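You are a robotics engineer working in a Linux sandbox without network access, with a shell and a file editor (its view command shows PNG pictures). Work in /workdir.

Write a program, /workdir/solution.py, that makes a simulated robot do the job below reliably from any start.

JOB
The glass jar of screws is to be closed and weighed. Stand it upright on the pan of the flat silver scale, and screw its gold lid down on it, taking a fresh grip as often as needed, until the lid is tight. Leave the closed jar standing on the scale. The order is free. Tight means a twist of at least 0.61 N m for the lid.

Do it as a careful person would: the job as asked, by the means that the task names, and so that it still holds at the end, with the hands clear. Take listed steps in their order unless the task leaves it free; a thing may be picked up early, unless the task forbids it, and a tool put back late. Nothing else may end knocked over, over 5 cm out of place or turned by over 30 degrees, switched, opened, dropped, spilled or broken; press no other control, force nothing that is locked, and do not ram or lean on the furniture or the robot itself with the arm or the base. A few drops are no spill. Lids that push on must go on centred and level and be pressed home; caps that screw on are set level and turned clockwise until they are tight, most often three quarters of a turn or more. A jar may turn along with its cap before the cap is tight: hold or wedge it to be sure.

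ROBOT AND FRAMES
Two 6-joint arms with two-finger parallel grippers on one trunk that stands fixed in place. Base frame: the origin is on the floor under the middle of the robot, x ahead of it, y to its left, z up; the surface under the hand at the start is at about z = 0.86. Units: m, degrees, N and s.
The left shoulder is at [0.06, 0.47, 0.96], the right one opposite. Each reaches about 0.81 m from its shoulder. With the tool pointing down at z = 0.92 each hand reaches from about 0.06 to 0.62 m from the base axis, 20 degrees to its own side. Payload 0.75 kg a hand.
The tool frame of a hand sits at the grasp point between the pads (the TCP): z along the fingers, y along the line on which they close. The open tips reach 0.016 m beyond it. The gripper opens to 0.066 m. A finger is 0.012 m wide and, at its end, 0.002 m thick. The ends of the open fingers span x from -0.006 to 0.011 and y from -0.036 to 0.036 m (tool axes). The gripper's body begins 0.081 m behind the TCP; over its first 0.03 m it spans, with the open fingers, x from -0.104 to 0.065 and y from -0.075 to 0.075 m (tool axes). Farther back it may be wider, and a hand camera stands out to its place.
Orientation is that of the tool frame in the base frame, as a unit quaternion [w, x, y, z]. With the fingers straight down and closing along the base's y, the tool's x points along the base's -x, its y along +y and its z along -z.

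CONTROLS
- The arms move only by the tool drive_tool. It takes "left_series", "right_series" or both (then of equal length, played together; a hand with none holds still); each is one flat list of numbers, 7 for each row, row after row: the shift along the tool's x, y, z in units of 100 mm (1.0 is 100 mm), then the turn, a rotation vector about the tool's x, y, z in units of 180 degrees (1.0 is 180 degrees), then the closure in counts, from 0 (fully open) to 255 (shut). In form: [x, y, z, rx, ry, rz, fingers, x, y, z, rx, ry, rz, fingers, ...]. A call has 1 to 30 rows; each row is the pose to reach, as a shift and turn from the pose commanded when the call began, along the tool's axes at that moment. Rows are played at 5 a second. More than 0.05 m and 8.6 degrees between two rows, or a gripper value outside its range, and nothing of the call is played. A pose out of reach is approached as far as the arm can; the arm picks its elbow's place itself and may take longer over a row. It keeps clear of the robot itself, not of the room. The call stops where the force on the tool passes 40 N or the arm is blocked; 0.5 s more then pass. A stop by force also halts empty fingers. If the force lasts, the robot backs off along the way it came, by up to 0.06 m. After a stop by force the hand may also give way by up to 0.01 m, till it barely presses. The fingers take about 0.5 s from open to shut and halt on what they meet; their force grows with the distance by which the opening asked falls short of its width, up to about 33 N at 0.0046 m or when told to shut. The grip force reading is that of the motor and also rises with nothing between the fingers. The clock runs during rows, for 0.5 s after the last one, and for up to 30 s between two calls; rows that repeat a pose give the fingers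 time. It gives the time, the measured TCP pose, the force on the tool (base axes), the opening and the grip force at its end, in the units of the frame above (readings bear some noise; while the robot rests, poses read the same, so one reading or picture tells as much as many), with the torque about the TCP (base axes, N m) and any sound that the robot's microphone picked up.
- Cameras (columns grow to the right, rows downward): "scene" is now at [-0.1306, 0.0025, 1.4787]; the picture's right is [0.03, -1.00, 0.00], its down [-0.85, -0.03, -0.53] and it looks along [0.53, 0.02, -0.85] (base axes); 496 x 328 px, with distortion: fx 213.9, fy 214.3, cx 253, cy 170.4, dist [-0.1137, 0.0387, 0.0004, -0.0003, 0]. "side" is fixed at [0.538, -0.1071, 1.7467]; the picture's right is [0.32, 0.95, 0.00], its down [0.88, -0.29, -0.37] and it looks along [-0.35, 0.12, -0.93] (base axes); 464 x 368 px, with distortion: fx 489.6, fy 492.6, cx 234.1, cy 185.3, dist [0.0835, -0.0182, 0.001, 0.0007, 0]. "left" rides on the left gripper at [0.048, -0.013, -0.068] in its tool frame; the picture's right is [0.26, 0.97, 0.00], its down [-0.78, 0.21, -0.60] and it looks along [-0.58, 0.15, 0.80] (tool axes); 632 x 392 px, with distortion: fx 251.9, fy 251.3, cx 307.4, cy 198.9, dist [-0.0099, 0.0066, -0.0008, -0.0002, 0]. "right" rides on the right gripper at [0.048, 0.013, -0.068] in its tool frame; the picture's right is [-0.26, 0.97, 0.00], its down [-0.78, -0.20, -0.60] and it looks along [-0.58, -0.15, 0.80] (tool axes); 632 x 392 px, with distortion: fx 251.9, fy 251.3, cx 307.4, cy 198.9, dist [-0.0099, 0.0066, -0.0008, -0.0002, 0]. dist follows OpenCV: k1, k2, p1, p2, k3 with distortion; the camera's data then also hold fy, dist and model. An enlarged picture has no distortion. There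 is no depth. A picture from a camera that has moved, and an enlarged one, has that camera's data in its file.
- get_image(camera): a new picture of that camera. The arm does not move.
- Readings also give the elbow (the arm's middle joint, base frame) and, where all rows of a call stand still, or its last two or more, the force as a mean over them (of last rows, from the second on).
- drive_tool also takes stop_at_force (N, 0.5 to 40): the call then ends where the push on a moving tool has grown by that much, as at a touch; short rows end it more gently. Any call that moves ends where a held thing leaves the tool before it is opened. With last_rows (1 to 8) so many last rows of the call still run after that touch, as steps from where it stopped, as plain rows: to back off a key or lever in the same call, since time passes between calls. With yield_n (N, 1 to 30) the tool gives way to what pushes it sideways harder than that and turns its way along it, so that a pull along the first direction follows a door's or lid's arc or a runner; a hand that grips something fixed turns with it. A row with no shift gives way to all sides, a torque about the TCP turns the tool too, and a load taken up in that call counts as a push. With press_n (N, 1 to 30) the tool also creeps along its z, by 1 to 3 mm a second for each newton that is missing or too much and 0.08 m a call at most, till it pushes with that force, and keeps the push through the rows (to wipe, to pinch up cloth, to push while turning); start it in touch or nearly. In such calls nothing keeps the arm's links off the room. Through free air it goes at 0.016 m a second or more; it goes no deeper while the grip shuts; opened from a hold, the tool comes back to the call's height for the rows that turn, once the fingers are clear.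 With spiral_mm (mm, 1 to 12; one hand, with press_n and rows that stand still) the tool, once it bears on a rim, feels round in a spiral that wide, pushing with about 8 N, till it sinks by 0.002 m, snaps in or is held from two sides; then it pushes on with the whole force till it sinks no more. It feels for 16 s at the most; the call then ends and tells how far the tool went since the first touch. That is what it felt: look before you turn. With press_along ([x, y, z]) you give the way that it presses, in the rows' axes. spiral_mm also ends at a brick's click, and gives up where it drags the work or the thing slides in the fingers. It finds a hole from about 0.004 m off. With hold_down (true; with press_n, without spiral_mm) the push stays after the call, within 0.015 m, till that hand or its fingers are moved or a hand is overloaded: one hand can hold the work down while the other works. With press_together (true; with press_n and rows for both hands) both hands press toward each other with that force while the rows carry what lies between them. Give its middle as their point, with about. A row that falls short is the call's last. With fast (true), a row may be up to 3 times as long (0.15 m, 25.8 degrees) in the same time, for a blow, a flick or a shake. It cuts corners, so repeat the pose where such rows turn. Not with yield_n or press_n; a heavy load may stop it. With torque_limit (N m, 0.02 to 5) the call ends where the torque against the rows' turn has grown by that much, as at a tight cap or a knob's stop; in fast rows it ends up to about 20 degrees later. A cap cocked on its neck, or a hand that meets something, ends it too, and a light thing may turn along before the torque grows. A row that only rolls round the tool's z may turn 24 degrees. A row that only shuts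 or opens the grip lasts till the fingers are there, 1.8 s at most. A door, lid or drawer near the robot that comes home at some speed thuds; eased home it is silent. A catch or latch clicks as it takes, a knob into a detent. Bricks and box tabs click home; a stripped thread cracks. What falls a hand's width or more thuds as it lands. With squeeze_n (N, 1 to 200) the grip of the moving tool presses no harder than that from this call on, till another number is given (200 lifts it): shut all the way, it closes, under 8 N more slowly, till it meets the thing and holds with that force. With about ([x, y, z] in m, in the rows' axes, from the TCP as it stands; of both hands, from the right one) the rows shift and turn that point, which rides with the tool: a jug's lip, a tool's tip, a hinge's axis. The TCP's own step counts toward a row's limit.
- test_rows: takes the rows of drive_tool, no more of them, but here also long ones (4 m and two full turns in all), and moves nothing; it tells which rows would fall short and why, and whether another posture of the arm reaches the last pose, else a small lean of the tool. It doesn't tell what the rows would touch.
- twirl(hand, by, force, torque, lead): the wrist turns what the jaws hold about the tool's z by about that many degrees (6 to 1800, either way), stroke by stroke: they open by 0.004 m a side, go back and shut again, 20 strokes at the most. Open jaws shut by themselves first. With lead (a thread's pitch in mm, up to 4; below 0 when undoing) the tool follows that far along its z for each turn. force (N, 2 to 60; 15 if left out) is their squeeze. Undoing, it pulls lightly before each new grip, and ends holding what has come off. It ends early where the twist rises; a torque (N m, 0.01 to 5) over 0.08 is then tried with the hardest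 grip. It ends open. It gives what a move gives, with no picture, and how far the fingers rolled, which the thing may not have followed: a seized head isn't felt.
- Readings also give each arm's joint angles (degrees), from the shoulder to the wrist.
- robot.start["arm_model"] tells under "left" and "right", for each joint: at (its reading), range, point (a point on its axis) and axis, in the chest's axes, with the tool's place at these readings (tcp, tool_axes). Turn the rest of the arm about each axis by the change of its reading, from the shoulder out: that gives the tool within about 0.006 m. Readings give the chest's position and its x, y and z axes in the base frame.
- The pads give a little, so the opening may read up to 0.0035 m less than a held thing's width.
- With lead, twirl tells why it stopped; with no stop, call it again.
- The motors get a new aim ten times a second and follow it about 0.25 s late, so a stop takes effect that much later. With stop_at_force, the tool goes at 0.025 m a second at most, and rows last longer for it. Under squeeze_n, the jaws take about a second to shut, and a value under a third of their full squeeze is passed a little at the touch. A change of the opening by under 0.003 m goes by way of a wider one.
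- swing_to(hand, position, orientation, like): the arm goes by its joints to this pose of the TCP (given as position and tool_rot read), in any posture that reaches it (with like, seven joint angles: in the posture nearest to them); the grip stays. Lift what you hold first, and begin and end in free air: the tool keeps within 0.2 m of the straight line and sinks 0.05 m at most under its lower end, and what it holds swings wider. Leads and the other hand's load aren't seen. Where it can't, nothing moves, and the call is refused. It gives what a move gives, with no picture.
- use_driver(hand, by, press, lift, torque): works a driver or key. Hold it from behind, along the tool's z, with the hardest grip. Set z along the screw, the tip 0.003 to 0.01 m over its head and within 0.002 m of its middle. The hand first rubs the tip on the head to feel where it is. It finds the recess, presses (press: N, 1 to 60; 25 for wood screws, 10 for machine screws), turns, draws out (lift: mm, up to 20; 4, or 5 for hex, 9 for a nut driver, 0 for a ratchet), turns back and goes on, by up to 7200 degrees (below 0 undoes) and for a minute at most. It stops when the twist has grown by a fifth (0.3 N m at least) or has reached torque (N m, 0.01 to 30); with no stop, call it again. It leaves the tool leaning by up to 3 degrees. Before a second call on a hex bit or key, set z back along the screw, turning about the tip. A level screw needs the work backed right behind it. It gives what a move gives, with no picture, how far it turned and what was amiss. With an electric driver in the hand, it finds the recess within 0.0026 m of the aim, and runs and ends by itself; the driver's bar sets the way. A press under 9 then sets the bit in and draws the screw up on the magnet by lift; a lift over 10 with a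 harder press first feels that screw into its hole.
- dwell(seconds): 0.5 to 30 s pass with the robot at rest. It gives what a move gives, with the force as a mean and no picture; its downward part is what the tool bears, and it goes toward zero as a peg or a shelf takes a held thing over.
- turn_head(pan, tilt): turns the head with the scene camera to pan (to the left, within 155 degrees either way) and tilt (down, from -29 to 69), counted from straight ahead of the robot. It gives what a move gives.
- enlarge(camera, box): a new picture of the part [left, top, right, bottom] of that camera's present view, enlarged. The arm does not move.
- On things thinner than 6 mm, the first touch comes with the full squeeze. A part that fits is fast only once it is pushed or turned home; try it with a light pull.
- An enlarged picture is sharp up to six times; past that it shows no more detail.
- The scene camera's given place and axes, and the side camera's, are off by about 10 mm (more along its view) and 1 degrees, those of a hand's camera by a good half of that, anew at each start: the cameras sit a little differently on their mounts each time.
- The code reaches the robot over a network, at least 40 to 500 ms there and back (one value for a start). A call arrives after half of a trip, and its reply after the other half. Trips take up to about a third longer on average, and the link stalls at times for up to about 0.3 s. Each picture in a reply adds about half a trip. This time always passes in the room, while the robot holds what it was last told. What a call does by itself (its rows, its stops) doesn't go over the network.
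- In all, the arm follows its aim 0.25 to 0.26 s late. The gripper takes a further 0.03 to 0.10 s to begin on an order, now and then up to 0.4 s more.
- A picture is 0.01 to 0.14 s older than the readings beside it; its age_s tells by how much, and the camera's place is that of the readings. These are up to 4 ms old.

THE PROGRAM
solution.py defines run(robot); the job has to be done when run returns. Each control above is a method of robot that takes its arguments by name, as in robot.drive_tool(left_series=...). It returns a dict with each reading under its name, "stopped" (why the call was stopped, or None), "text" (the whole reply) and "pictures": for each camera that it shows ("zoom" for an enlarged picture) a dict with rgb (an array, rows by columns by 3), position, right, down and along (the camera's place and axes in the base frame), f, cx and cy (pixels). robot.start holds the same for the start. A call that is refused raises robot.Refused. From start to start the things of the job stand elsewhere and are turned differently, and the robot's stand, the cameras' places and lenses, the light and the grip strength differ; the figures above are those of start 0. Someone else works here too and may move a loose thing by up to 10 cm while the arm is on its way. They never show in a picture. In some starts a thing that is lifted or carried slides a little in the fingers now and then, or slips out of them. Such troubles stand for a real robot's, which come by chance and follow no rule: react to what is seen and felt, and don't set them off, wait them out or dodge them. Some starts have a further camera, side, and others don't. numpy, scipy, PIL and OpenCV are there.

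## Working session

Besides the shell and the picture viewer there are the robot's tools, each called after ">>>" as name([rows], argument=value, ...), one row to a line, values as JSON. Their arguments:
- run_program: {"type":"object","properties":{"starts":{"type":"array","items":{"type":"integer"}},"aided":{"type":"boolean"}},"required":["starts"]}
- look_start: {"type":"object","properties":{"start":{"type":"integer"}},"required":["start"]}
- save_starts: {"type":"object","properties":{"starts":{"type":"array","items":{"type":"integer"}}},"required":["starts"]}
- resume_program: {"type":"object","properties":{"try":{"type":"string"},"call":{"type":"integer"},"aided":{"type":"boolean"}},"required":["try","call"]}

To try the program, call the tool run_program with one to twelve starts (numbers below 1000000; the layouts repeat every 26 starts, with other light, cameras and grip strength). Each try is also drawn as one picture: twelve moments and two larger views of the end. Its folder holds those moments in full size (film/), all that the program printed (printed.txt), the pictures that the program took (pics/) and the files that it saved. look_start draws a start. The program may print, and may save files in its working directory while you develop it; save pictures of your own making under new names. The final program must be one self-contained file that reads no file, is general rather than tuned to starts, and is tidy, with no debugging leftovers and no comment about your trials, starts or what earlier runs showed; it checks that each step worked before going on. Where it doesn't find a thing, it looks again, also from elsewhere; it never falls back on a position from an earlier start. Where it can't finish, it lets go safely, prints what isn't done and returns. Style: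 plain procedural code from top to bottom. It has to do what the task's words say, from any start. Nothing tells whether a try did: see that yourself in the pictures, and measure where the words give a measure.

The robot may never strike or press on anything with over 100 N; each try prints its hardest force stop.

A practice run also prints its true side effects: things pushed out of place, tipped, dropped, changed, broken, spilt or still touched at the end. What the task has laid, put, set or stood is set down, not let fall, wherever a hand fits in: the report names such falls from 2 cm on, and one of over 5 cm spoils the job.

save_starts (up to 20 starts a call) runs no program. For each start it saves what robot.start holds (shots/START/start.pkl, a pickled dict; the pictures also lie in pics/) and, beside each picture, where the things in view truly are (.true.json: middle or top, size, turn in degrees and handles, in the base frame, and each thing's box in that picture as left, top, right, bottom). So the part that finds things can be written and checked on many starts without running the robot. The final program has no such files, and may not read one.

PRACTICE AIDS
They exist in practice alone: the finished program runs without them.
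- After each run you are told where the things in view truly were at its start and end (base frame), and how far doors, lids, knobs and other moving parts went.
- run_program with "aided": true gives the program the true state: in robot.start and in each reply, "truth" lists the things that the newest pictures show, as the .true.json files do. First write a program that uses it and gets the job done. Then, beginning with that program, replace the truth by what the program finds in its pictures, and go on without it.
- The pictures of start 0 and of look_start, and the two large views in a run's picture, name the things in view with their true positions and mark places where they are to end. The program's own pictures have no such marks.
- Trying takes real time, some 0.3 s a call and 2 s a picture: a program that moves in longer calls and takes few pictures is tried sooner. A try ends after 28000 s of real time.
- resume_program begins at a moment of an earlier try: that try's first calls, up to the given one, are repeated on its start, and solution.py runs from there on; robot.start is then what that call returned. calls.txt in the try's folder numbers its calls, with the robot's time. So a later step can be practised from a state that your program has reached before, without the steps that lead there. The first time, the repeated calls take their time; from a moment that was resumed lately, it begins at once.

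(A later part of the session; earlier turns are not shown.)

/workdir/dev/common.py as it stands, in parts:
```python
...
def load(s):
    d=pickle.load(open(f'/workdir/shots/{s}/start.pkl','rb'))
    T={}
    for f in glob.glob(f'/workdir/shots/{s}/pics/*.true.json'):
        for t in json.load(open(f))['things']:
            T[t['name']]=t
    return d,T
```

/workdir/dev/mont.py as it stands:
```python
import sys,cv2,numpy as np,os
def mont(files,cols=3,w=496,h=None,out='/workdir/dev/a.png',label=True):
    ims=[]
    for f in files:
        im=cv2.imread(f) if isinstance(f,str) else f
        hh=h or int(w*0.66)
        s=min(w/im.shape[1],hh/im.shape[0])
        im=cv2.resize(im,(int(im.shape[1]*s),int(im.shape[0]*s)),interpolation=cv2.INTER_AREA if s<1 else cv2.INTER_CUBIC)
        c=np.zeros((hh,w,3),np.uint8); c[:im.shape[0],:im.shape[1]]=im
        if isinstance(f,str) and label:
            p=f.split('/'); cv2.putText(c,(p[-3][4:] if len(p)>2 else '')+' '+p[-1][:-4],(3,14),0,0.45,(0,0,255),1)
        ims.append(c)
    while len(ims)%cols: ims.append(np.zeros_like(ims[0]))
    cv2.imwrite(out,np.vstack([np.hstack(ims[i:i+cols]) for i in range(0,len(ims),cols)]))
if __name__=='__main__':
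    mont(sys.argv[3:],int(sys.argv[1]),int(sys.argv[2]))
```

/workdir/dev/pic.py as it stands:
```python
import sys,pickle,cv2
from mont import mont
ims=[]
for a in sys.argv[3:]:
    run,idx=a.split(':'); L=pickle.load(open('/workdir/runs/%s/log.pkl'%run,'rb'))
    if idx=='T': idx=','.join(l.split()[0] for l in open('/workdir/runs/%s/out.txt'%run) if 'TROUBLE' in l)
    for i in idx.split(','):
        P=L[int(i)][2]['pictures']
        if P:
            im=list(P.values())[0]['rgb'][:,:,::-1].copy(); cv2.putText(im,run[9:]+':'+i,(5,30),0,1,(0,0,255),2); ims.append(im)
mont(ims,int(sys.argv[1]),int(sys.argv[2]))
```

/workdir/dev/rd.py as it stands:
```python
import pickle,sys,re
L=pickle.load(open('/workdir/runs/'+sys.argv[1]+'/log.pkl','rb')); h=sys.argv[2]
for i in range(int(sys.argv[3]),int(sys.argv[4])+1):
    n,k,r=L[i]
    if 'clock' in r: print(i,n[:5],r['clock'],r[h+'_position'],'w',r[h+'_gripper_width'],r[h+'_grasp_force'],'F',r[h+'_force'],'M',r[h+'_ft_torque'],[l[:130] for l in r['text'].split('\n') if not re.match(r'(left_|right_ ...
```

View /workdir/runs/015_start13/film.png

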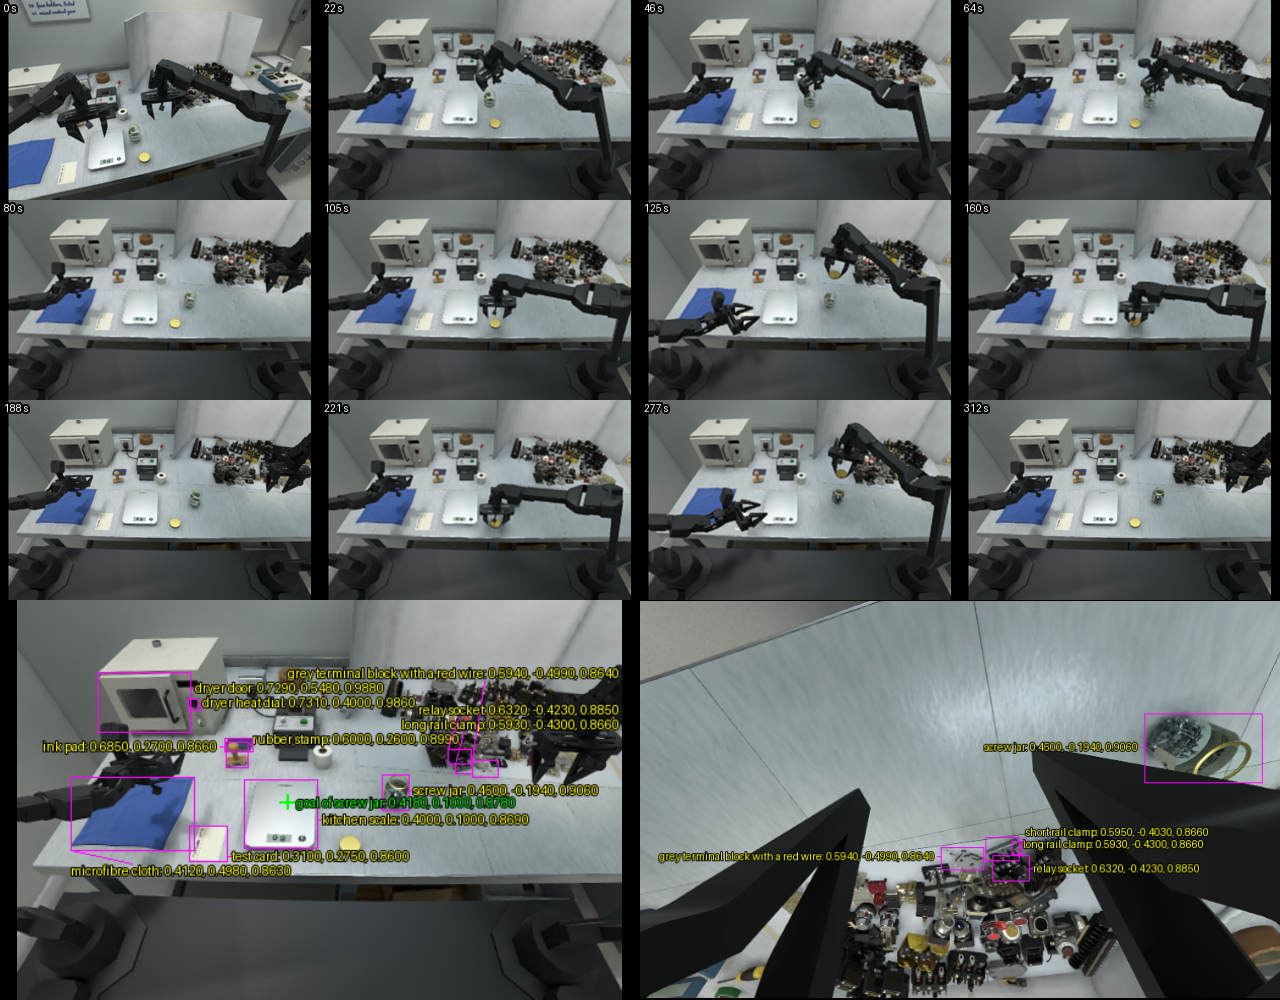

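```bash
cd /workdir && head -2 runs/015_start13/out.txt; grep -h mount runs/015_*/out.txt | cut -c1-80; cd dev; python3 - <<'EOF'
import pickle,cv2
from mont import mont
L=pickle.load(open('/workdir/runs/015_start13/log.pkl','rb'))
ims=[L[0][2]['pictures']['left']['rgb'][:,:,::-1].copy()]+[L[i][2]['pictures']['zoom']['rgb'][:,:,::-1].copy() for i in (82,84,88,90,146)]
mont(ims,3,400)
EOF
python3 rd.py 015_start13 left 79 89 | cut -c1-150; grep -E '^(79|8[0-9]|15[0-9]) .*move' ../runs/015_start13/all.txt
```

```text
0 0s mount left [  1.6  -3.4 -10.2] [ 0.2 -0.1 -0.3] 0.984375
0 0s mount right [3.2 2.9 1.4] [0.1 0.  0.4] 0.984375
0 0s mount left [  2.3  -0.8 -12.1] [0.1 0.2 0.4] 1.0
0 0s mount right [ 6.8 -1.2 -5.7] [-0.3  0.  -0.3] 0.984375
94 179s stroke 142.7 M -0.35 0.31 0.0574 0.0486 [ 0.2972 -0.1529  0.9574] stoppe
0 0s mount left [-0.4  4.3 -3.9] [ 0.  -0.6  0.4] 1.0
0 0s mount right [-7.6 -1.9 -1.6] [-0.2 -0.4 -0.2] 1.0
90 136s stroke 147.4 M -0.5 0.43 0.0571 0.0492 [ 0.3166 -0.1799  0.9581] stopped
0 0s mount left [  1.6  -3.4 -10.2] [ 0.2 -0.1 -0.3] 0.984375
0 0s mount right [3.2 2.9 1.4] [0.1 0.  0.4] 0.984375
0 0s mount left [-4.7  0.3  4.5] [-0.1 -0.5 -0.6] 1.0
0 0s mount right [ 9.4 -1.2 -5.8] [0.5 0.2 0.4] 0.96875
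95 191s stroke 140.3 M -0.47 0.42 0.058 0.0486 [ 0.3091 -0.1902  0.9603] stopped
0 0s mount left [ 8.1 -2.1 -3.6] [ 0.3  0.7 -0.3] 1.0
0 0s mount right [ 0.7  3.7 -6.3] [-0.5  0.1  0.2] 0.96875
180 276s stroke 143.2 M -0.52 0.41 0.0577 0.0494 [ 0.3971 -0.1205  0.96  ] stopp
0 0s mount left [-7.3  3.   3.9] [-0.1  0.8 -0.6] 0.984375
0 0s mount right [-0.8  5.6 -8.2] [0.3 0.2 0.3] 0.953125
156 211s stroke 129.6 M -0.53 0.38 0.0574 0.0495 [ 0.3724 -0.1435  0.9606] stopp
0 0s mount left [-11.9   1.6  10.7] [ 0.   0.2 -0.3] 0.984375
0 0s mount right [-7.2 -4.  12.9] [ 0.  -0.3 -0.2] 0.984375
131 203s stroke 83.3 M -0.68 0.64 0.0577 0.0487 [ 0.3106 -0.2081  0.9577] stoppe
0 0s mount left [ 4.3 -4.3 -5.5] [-0.  -0.2 -0.3] 1.0
0 0s mount right [-4.3 -1.9  4.4] [-0.5  0.1 -0. ] 0.984375
188 291s stroke 135.2 M -0.32 0.28 0.0576 0.0493 [ 0.2636 -0.1608  0.96  ] stopp
0 0s mount left [ 6.3 -6.9 -6.6] [ 0.1  0.6 -0.4] 1.0
0 0s mount right [  2.5   0.6 -13.9] [ 0.3  0.4 -0.1] 0.984375
93 139s stroke 147.7 M 0.04 -0.18 0.0575 0.0486 [ 0.401  -0.15    0.9586] stoppe
0 0s mount left [-2.6  3.8 -2.3] [-0.3  0.4  0. ] 1.0
0 0s mount right [3.4 1.  5.1] [0.1 0.1 0.2] 0.984375
88 144s stroke 140.5 M -0.56 0.47 0.0581 0.0496 [ 0.3299 -0.1786  0.9612] stoppe
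0 0s mount left [ 0.1 -3.2 -2.8] [-0.1  0.4  0.6] 1.0
0 0s mount right [-1.6 -8.2  0.6] [-0.2  0.2  0.4] 0.96875
107 178s stroke 139.3 M -0.62 0.46 0.0576 0.0486 [ 0.433  -0.1664  0.9603] stopp
0 0s mount left [-2.3  0.9  4.5] [-0.2 -0.4 -0.5] 1.0
0 0s mount right [  8.    3.4 -10.4] [-0.2 -0.   0.5] 0.984375
84 168s stroke 157.8 M -0.61 0.45 0.0575 0.0488 [ 0.2831 -0.1568  0.9605] stoppe
79 dwell 121.8 [0.4353, 0.3333, 1.0234] w 0.0661 0.2 F [1.3, -0.7, -0.4] M [0.04, 0.03, 0.0] []
80 drive 125.0 [0.2318, 0.1662, 1.0102] w 0.0661 0.1 F [9.4, -11.3, -2.9] M [0.19, 0.05, -0.06] []
81 drive 128.6 [0.3349, -0.015, 0.9507] w 0.0661 0.1 F [-6.1, 14.4, 3.0] M [-0.37, -0.26, -0.08] []
83 drive 132.0 [0.3731, -0.1707, 0.9458] w 0.0661 0.2 F [-11.2, 21.1, 3.7] M [-0.28, -0.12, 0.02] []
85 drive 134.2 [0.3944, -0.1913, 0.9505] w 0.0661 0.1 F [-14.2, 25.0, 1.8] M [-0.42, -0.12, 0.01] []
86 drive 135.8 [0.398, -0.1945, 0.9522] w 0.0661 0.1 F [-12.3, 25.0, 2.3] M [-0.37, -0.26, 0.01] []
87 drive 138.0 [0.4003, -0.1935, 0.9529] w 0.0661 0.1 F [10.8, -20.5, -4.6] M [0.26, 0.07, -0.03] []
89 drive 140.7 [0.4135, -0.2042, 0.9494] w 0.0661 0.0 F [-9.5, 29.1, 1.5] M [-0.36, -0.22, -0.08] []
80 125s   move l [0.232 0.165 1.01 ] err [-0.4  0.9  0.2] q [ -0. -26.   0.]
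81 129s   move l [ 0.334 -0.015  0.95 ] err [0.5 0.4 0.7] q [ -0. -31.  -0.]
83 132s   move l [ 0.37  -0.17   0.945] err [ 2.6 -0.5  0.4] q [  0. -12.  -0.]
85 134s   move l [ 0.399 -0.193  0.952] err [-4.4  1.6 -1.7] q [-1. -5.  0.]
86 136s   move l [ 0.399 -0.193  0.952] err [-0.8 -1.6 -0. ] q [ 1. -4. -1.]
87 138s   move l [ 0.399 -0.193  0.952] err [ 1.5 -0.6  0.7] q [ 1. -4. -1.]
89 141s   move l [ 0.414 -0.205  0.95 ] err [-0.   0.7 -0.5] q [-5. -1.  6.]
150 247s   move l [ 0.426 -0.217  0.951] err [-0.7  0.3 -2.4] q [ 2.  4. -3.]
152 251s   move l [ 0.446 -0.232  0.939] err [ -4.4   8.2 -14.2] q [-1. 13.  2.]
152 251s TROUBLE row 4 steps farther than a row can; nothing moved
```

View /workdir/dev/a.png

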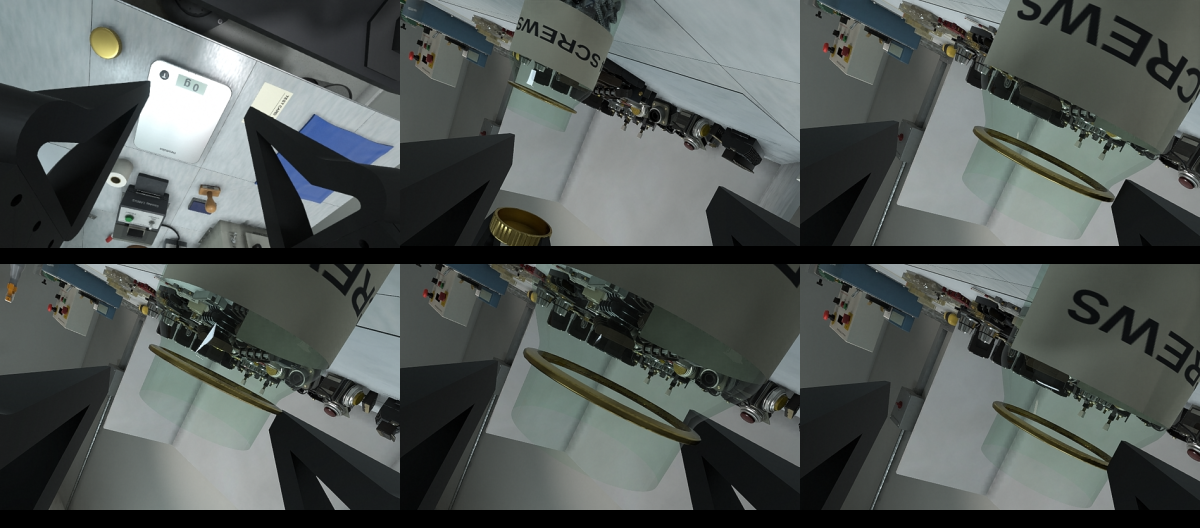

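```bash
cd /workdir/dev && cat > errs.py <<'EOF'
import re,glob,sys,numpy as np
np.set_printoptions(precision=0,suppress=True,linewidth=200)
def v(s): return np.array([float(x) for x in s.replace(',',' ').split()])
seen=set()
for f in sorted(sum([glob.glob('/workdir/runs/%s*/out.txt'%p) for p in sys.argv[1:]],[]))[::-1]:
    st=f.split('start')[1].split('/')[0]
    if st in seen: continue
    seen.add(st); T=None; out={'l':[],'r':[]}
    for l in open(f):
        m=re.search(r'T jar \[([^\]]*)\]',l)
        if m: T=v(m[1])+[0,0,.031]
        m=re.search(r'look (\w) \[([^\]]*)\] \[([^\]]*)\] seen (\S+)',l)
        if m and T is not None and len(out[m[1]])<(4 if m[1]=='l' else 2):
            S=np.array([.06,.47 if m[1]=='l' else -.47]); o=(T[:2]-S)/np.linalg.norm(T[:2]-S); A=np.array([[o[0],o[1],0],[-o[1],o[0],0],[0,0,1]])
            e=A@(v(m[2])-T)*1000; a=A[:2,:2]@v(m[3])
            out[m[1]].append('%4.0f%4.0f%4.0f (%3.0f%4.0f)'%(*e,*a))
    print('%3s'%st,' |'.join(out['l']),' R',out['r'][-1:] and out['r'][-1])
EOF
python3 errs.py 010 012 014 015
```

```text
  8   12  -1  11 ( -1  -2) |  10  -2   8 ( -1  -2) |   1  -3   6 ( -1  -0) |   2  -3   6 ( -0   0)  R    4   4  -0 ( -3  -1)
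 25   26  14  15 ( -2   3) |   7   5  11 ( -2   3) |   1   4  10 ( -1   0) |   2   5  10 (  0   0)  R   -0  -4  -1 (  1   0)
 23   19   5  -5 (  1   1) |   5   3  -3 (  1   1) |   3   3  -2 ( -0  -0) |   4   3  -2 (  0   0)  R    5   3  -1 ( -2   0)
 22    9  15   1 (  0   2) |   2  11   1 ( -0   2) |   1  10   2 ( -0   0) |   3  12   2 (  0   0)  R    3  -4  -2 ( -0   3)
 20   14  -6  -4 (  1  -1) |   7  -3  -2 (  1  -2) |   5  -2  -1 ( -0  -0) |   5  -2  -1 (  0  -0)  R   -2   3  -1 ( -1  -3)
 19   20  17  24 ( -2   2) |  15   8  17 (  1   3) |   7   9  14 ( -1   0) |   2   7  16 ( -3  -1)  R    7  -4  -4 (  0   5)
 18   30  13   4 ( -0  -2) |   6   7   2 ( -0  -1) |   1   7   1 ( -0   0) |   2   7   1 (  0  -0)  R    2   3  -1 ( -0  -1)
 17    7   9  14 ( -3   5) |   4   3  12 ( -3   5) |  -1   3   9 ( -1   0) |  -0   3   9 (  0   0)  R    4   9   2 ( -1  -4)
 14   16  -1   6 ( -1   1) |   4  -4   3 ( -1   1) |   2  -4   2 ( -0  -0) |   3  -4   2 (  0  -0)  R    1   1  -0 ( -1  -2)
 13   52 -60  -5 ( -0 -10) |  32 -43   2 ( -1 -11) |  50 -36  -0 ( -1 -11) | 142   4  16 ( -3 -14)  R   -1  -1   0 (  2  -1)
 12   34   7  -8 (  3  -4) |   5   6  -6 (  2  -4) |   4   5  -5 ( -0   0) |   3   5  -5 ( -0  -0)  R    1  -2  -1 ( -1   0)
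 11   29   9  -8 (  2  -3) |   4   7  -6 (  1  -3) |   6   7  -5 (  0  -0) |   6   7  -5 ( -0   0)  R    1  -3  -1 ( -1  -0)
  5    8  18   9 ( -2   3) |   4  11   7 ( -1   3) |  -0   9   6 ( -1   0) |  -0   9   6 (  0   0)  R    4   0  -2 ( -1   2)
  3   20  18  -6 (  2   3) |   3  12  -2 (  1   3) |   2  12  -2 ( -0   0) |   3  12  -2 (  0  -0)  R    2   4  -2 ( -2  -2)
 24   11  -1  19 ( -3   3) |  13  -5  14 ( -2   3) |   0  -7  11 ( -1   0) |   2  -6  12 (  0  -0)  R   -1  -5  -1 (  1  -1)
 15    9  -0  14 ( -2   5) |   6  -4  10 ( -2   5) |   1  -5   8 ( -1   0) |   1  -5   8 (  0  -0)  R   -3  -5  -2 (  3   2)
 10   29  18  -2 (  1   3) |   2   7  -1 ( -0   3) |   2   8  -1 ( -0  -0) |   2   8  -1 (  0   0)  R   -0  -1  -2 (  1   0)
  1   33  -1  -9 (  2   1) |   6   1  -6 (  1   1) |   6   2  -5 (  0  -0) |   6   2  -5 (  0  -0)  R    3  -4  -4 (  1   5)
  0   36  31  12 ( -0   4) |   7  16  10 ( -0   5) |   6  13   8 ( -2  -1) |   7  14   9 (  1   0)  R    3   2  -2 ( -2  -1)
  2   28 -28   7 ( -1  -2) |   9 -18   4 ( -1  -2) |   5 -17   3 ( -1  -0) |   5 -18   3 ( -0  -0)  R   -0  -3  -0 ( -0  -0)
 16   11  13  -5 (  1   1) |   4  10  -3 (  1   1) |   2  10  -3 ( -0  -0) |   3  10  -3 (  0   0)  R    3  -2  -2 ( -0   2)
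  9   R []
  7   R []
  4   R []
 21   R []
```

```bash
cd /workdir && grep -B9 -A12 TROUBLE runs/015_start20/out.txt | cut -c1-170 | sed -E 's/ +/ /g'; for r in 17 18; do grep -B3 -A1 TROUBLE runs/015_start$r/out.txt | cut -c1-150 | sed -E 's/ +/ /g'; done
```

```text
53 74s look l [ 0.2616 -0.1641 0.936 ] [-0.2 0.4] seen 0.84 rel [ 2.5 -2.7 -10.4]
55 76s look l [ 0.2614 -0.1642 0.9359] [-0.2 -0.1] seen 0.91 rel [ 1.7 -5.2 -15.4]
59 84s fingers left 255 0.0576 32.2 
59 84s T jar [0.263, -0.158, 0.906] y-145.0 t0 z[0.86, 0.953] lid [0.284, -0.17, 1.044] y-22.0 t1 z[1.036, 1.052]
62 87s past lid [ 0.2624 -0.1609 0.9372] seen 0.76
65 91s held lid [ 0.6 -0.3 11.2] at [ 0.2799 -0.1671 0.9718] [-2. 0.1] seen 0.90 0.0486
66 91s past lid [ 0.2622 -0.1595 0.9371] seen 0.62
75 107s press {'press_n': 4} []
76 107s look r [ 0.2612 -0.1566 0.9658] [ 0.1 -0.1] seen 0.44 rel [-4.1 0.3 -6.5]
76 107s TROUBLE the right hand does not find the jar where it was
76 107s T jar [0.263, -0.158, 0.906] y-145.0 t0 z[0.86, 0.953] lid [0.266, -0.156, 0.961] y-18.0 t2 z[0.953, 0.97]
79 111s fingers left 0 0.0659 0.1 
87 130s lower [1.6 0.4 8.8]
88 132s lower [-0.3 -0.7 2.5]
89 133s lower [-0.3 -0.6 2.5]
90 135s lower [0. 0.3 2.6]
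93 139s fingers right 0 0.0656 0.1 
100 152s scale (array([0.412, 0.094, 0.878]), 0) 1.0
104 152s found scene lid [ 0.309 -0.075 0.86 ] 1.0
109 152s found scene lid [ 0.309 -0.075 0.86 ] 1.0
109 152s found scene open jar [ 0.272 -0.165 0.86 ] 1.0
109 152s T jar [0.263, -0.158, 0.906] y-145.0 t0 z[0.86, 0.953] lid [0.3, -0.068, 0.867] y-15.0 t0 z[0.86, 0.875]
23 26s look r [ 0.4853 -0.0281 0.941 ] [-0. 0.3] seen 0.99 rel [ 4. 0.9 -18.5]
27 33s fingers right 255 0.0439 32.4 
27 33s T jar [0.485, -0.031, 0.907] y-140.0 t0 z[0.86, 0.953] lid [0.3, -0.02, 0.867] y-90.0 t0 z[0.86, 0.875]
29 38s TROUBLE the right arm stopped: stopped in row 12 (right hand): the held thing left the tool; the commanded pose is now the measured one
29 38s T jar [0.435, -0.081, 0.906] y-144.0 t0 z[0.86, 0.953] lid [0.3, -0.02, 0.867] y-90.0 t0 z[0.86, 0.875]
--
228 345s carry [ 3.2 -1.6 0.9] 0.0593
230 347s look l [ 0.4017 -0.1214 0.9677] [1.3 1.6] seen 0.72 rel [ 6. -9. 5.4]
230 347s carry [ 0.5 -1.4 10.2] 0.0486
230 347s TROUBLE the jar has slid down in the fingers
230 347s T jar [0.397, -0.121, 0.914] y-137.0 t2 z[0.866, 0.962] lid [0.399, -0.122, 0.956] y-110.0 t2 z[0.948, 0.965]
22 21s look r [ 0.4444 -0.2157 0.9363] [-0.1 0.3] seen 1.00 rel [ -0.8 -0.5 -19.2]
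25 26s fingers right 255 0.0439 33.1 
25 26s T jar [0.444, -0.219, 0.908] y71.0 t0 z[0.861, 0.954] lid [0.3, -0.07, 0.867] y-90.0 t0 z[0.86, 0.875]
27 30s TROUBLE the right arm stopped: stopped in row 10 (right hand): the held thing left the tool; the commanded pose is now the measured one
27 30s T jar [0.402, -0.171, 0.906] y80.0 t0 z[0.86, 0.953] lid [0.3, -0.07, 0.867] y-90.0 t0 z[0.86, 0.875]
--
200 272s T jar [0.37, -0.142, 0.907] y79.0 t0 z[0.861, 0.954] lid [0.37, -0.142, 0.95] y17.0 t0 z[0.942, 0.957]
204 278s look l [ 0.378 -0.1423 0.9585] [ 0.7 -0.9] seen 0.46 rel [ 4.4 -8.5 -7.2]
204 278s carry [ 1.1 -5.5 9.1] 0.0492
204 278s TROUBLE the jar has slid down in the fingers
204 278s T jar [0.372, -0.145, 0.907] y71.0 t1 z[0.86, 0.955] lid [0.373, -0.146, 0.95] y9.0 t1 z[0.942, 0.958]
--
249 330s carry [-0.3 -0.7 34.9] 0.0574
251 331s look l [ 0.4126 -0.0248 0.9835] [-1.4 1.4] seen 0.86 rel [ 3.3 -5.2 34.7]
251 331s carry [ 0. -0.1 34.4] 0.0574
252 334s TROUBLE the left arm stopped: stopped in row 4 (left hand): the held thing left the tool; the commanded pose is now the measured one
252 334s T jar [0.421, -0.028, 0.911] y58.0 t18 z[0.854, 0.968] lid [0.424, -0.041, 0.951] y-1.0 t18 z[0.935, 0.968]
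```

```bash
cd /workdir/dev && (python3 rd.py 015_start17 left 221 229; python3 rd.py 015_start18 left 200 203; python3 rd.py 015_start18 left 248 255;  python3 rd.py 015_start18 right 25 28;) | cut -c1-200; sed -n '/^252 /,/^290 /p' ../runs/015_start18/out.txt | cut -c1-150 | sed -E 's/ +/ /g' | head -18; python3 - <<'EOF'
import pickle,cv2
from mont import mont
L=pickle.load(open('/workdir/runs/015_start18/log.pkl','rb'))
print([(i,L[i][0][:4],list(L[i][2]['pictures'])) for i in range(250,266)])
ims=[]
for i in range(251,266):
    for k,p in L[i][2]['pictures'].items():
        if k!='right':
            im=p['rgb'][:,:,::-1].copy(); cv2.putText(im,str(i),(5,30),0,1,(0,0,255),2); ims.append(im)
mont(ims[:8],4,330)
EOF
```

```text
221 drive 334.4 [0.399, -0.1142, 0.9445] w 0.066 0.0 F [3.5, -2.2, 5.0] M [0.23, 0.12, -0.04] []
222 drive 336.3 [0.3981, -0.1148, 0.921] w 0.066 0.1 F [0.5, 1.3, 5.0] M [0.46, 0.2, -0.04] []
223 drive 338.1 [0.3975, -0.1152, 0.9252] w 0.066 0.0 F [8.2, -15.6, -7.4] M [0.39, 0.28, 0.05] []
224 drive 339.7 [0.3972, -0.1155, 0.9262] w 0.0582 33.2 F [8.0, -13.6, -0.2] M [0.5, 0.2, -0.01] []
225 dwell 341.8 [0.3973, -0.1152, 0.9264] w 0.0582 32.5 F [6.4, -10.9, -0.4] M [0.44, 0.19, 0.0] []
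226 drive 343.1 [0.3976, -0.1148, 0.9263] w 0.0582 32.8 F [2.9, -6.9, 0.2] M [0.13, 0.12, 0.11] []
227 drive 344.9 [0.3998, -0.1145, 0.9543] w 0.0593 0.1 F [-0.3, 1.7, -8.0] M [-0.19, -0.11, -0.07] []
229 drive 346.9 [0.3957, -0.1124, 0.9623] w 0.0486 31.7 F [7.4, -14.9, -10.5] M [-0.43, -0.17, 0.01] []
200 drive 272.2 [0.3731, -0.1324, 0.9164] w 0.0584 33.1 F [2.1, -4.0, -1.5] M [0.05, 0.06, 0.03] []
201 dwell 274.3 [0.373, -0.1326, 0.9172] w 0.0584 33.1 F [1.1, -1.9, -0.7] M [-0.02, 0.09, 0.05] []
202 drive 275.4 [0.3729, -0.1329, 0.9178] w 0.0584 32.9 F [-1.9, 4.3, -0.5] M [-0.18, -0.08, -0.01] []
203 drive 277.9 [0.3736, -0.1338, 0.9657] w 0.0492 31.1 F [2.6, -2.2, -9.9] M [-0.22, -0.25, -0.04] []
248 drive 329.5 [0.4015, -0.0421, 0.9491] w 0.0574 33.0 F [10.6, -16.1, -9.6] M [0.32, 0.3, 0.04] []
250 drive 331.1 [0.4093, -0.0196, 0.9488] w 0.0574 33.2 F [10.1, -15.7, -9.7] M [0.3, 0.29, 0.08] []
252 drive 333.6 [0.4179, 0.0034, 0.9566] w 0.0 25.6 F [-1.1, 1.7, -1.9] M [-0.21, -0.23, -0.06] ['stopped in row 4 (left hand): the held thing left the tool; the commanded pose is now the measured one
253 dwell 335.7 [0.418, 0.0034, 0.9566] w 0.0 25.5 F [-0.1, 0.1, -1.5] M [-0.21, -0.24, -0.06] []
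254 drive 336.9 [0.4182, 0.0034, 0.9575] w 0.0 26.2 F [0.8, 0.8, 1.8] M [0.33, 0.19, -0.05] []
255 drive 338.2 [0.4177, 0.003, 0.9573] w 0.066 0.0 F [0.1, 1.3, 0.5] M [0.35, 0.19, -0.06] []
25 drive 25.9 [0.4449, -0.2163, 0.9586] w 0.0439 33.1 F [-3.8, -2.0, -4.3] M [0.26, -0.23, 0.0] []
26 drive 27.3 [0.4444, -0.2167, 0.971] w 0.0439 33.0 F [-0.4, 1.2, -11.3] M [0.15, -0.25, -0.03] []
27 drive 30.3 [0.3702, -0.1435, 0.979] w 0.0 22.6 F [2.0, 3.7, 2.4] M [-0.23, 0.25, -0.01] ['stopped in row 10 (right hand): the held thing left the tool; the commanded pose is now the measured one']
28 dwell 32.4 [0.3702, -0.1435, 0.9788] w 0.0 23.0 F [2.7, 2.3, 1.7] M [-0.19, 0.21, 0.0] []
252 334s TROUBLE the left arm stopped: stopped in row 4 (left hand): the held thing left the tool; the commanded pose is now the measured one
252 334s T jar [0.421, -0.028, 0.911] y58.0 t18 z[0.854, 0.968] lid [0.424, -0.041, 0.951] y-1.0 t18 z[0.935, 0.968]
255 338s fingers left 0 0.066 0.0 
262 348s scale (array([0.389, 0.088, 0.878]), 0) 0.99
266 348s found scene capped jar [ 0.41 -0.029 0.86 ] 1.0
268 348s found scene capped jar [ 0.41 -0.029 0.86 ] 1.0
268 348s T jar [0.419, -0.015, 0.906] y80.0 t0 z[0.86, 0.953] lid [0.419, -0.015, 0.949] y18.0 t0 z[0.942, 0.957]
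271 355s look l [ 0.4272 -0.0095 0.9525] [-1.5 1.8] seen 0.76 rel [ 97.5 -95.1 0.8]
273 357s look l [ 0.4252 -0.0092 0.9505] [-0.5 0.3] seen 0.86 rel [ 34.1 -48.7 -1. ]
275 358s look l [ 0.4248 -0.0103 0.9499] [ 0.4 -0.1] seen 0.91 rel [ 3.7 -6. 0.3]
277 360s look l [ 0.4249 -0.0099 0.9497] [-0. 0.1] seen 0.87 rel [ 2.9 -4.6 -0.4]
281 366s fingers left 255 0.0488 32.2 
281 366s T jar [0.42, -0.015, 0.907] y80.0 t0 z[0.86, 0.953] lid [0.42, -0.015, 0.949] y18.0 t0 z[0.942, 0.957]
285 371s look l [ 0.4276 -0.0117 0.9888] [-0.6 0.8] seen 0.79 rel [ 5.2 -6. 1.2]
285 371s carry [ 2.6 -1.9 39.1] 0.0488
287 373s look l [ 0.4217 -0.0032 0.9837] [-0.1 1. ] seen 0.78 rel [ 5.1 -5.8 1. ]
287 373s carry [-1.2 -0.4 34. ] 0.0488
289 375s look l [0.4231 0.0251 0.9856] [-0.2 0.4] seen 0.81 rel [ 5.1 -5.6 0.8]
[(250, 'driv', []), (251, 'enla', ['zoom']), (252, 'driv', []), (253, 'dwel', []), (254, 'driv', []), (255, 'driv', []), (256, 'driv', []), (257, 'driv', []), (258, 'driv', []), (259, 'driv', []), (260, 'turn', []), (261, 'get_', ['scene']), (262, 'enla', ['zoom']), (263, 'enla', ['zoom']), (264, 'enla', ['zoom']), (265, 'enla', ['zoom'])]
```

View /workdir/dev/a.png

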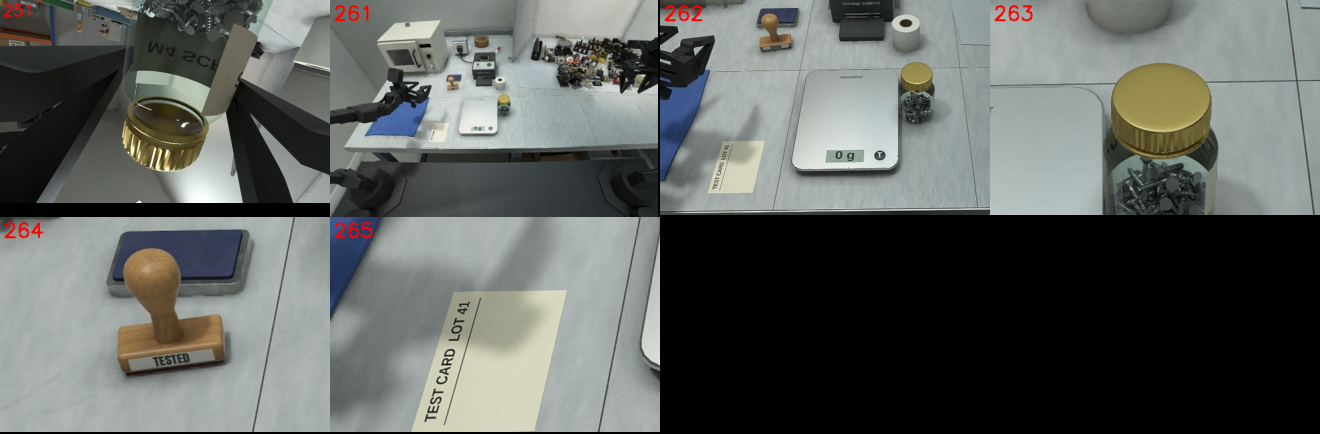

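```bash
cd /workdir/dev && cat > moved.py <<'EOF'
import pickle,glob,sys,numpy as np
for f in sorted(sum([glob.glob('/workdir/runs/%s*/log.pkl'%p) for p in sys.argv[1:]],[])):
    L=pickle.load(open(f,'rb')); last={}; shut=-1; ev=[]
    for i,(n,k,r) in enumerate(L):
        if min(r.get('left_gripper_width',1),r.get('right_gripper_width',1))<0.063: shut=i
        for t in r.get('truth',[]) or []:
            c=np.array(t.get('centre',[0,0,0])); nm=t['name']
            if nm in('screw jar','lid','kitchen scale'):
                if nm in last and np.linalg.norm(c-last[nm][1])>0.004 and (last[nm][0]>shut or nm=='kitchen scale'): ev.append((nm,last[nm][0],i,(c-last[nm][1]).round(3).tolist()))
                last[nm]=(i,c)
    if ev: print(f.split('/')[3],ev)
EOF
python3 moved.py 010 012 014 015; python3 - <<'EOF'
import pickle
S=pickle.load(open('/workdir/shots/0/start.pkl','rb')); print(S['arm_model']['left']['range'])
EOF
python3 pic.py 2 450 015_start20:76 015_start18:204
```

```text
012_start10 [('kitchen scale', 202, 203, [-0.025, 0.074, 0.0])]
014_start0 [('screw jar', 168, 169, [0.003, 0.008, -0.004]), ('lid', 168, 169, [0.005, 0.016, -0.003])]
015_start18 [('screw jar', 255, 256, [0.024, 0.027, -0.004]), ('lid', 255, 256, [0.04, 0.051, 0.005])]
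[[-175.0, 175.0], [-104.0, 70.0], [0.0, 0.0], [2.0, 178.0], [-175.0, 175.0], [-105.0, 126.0], [-175.0, 175.0]]
```

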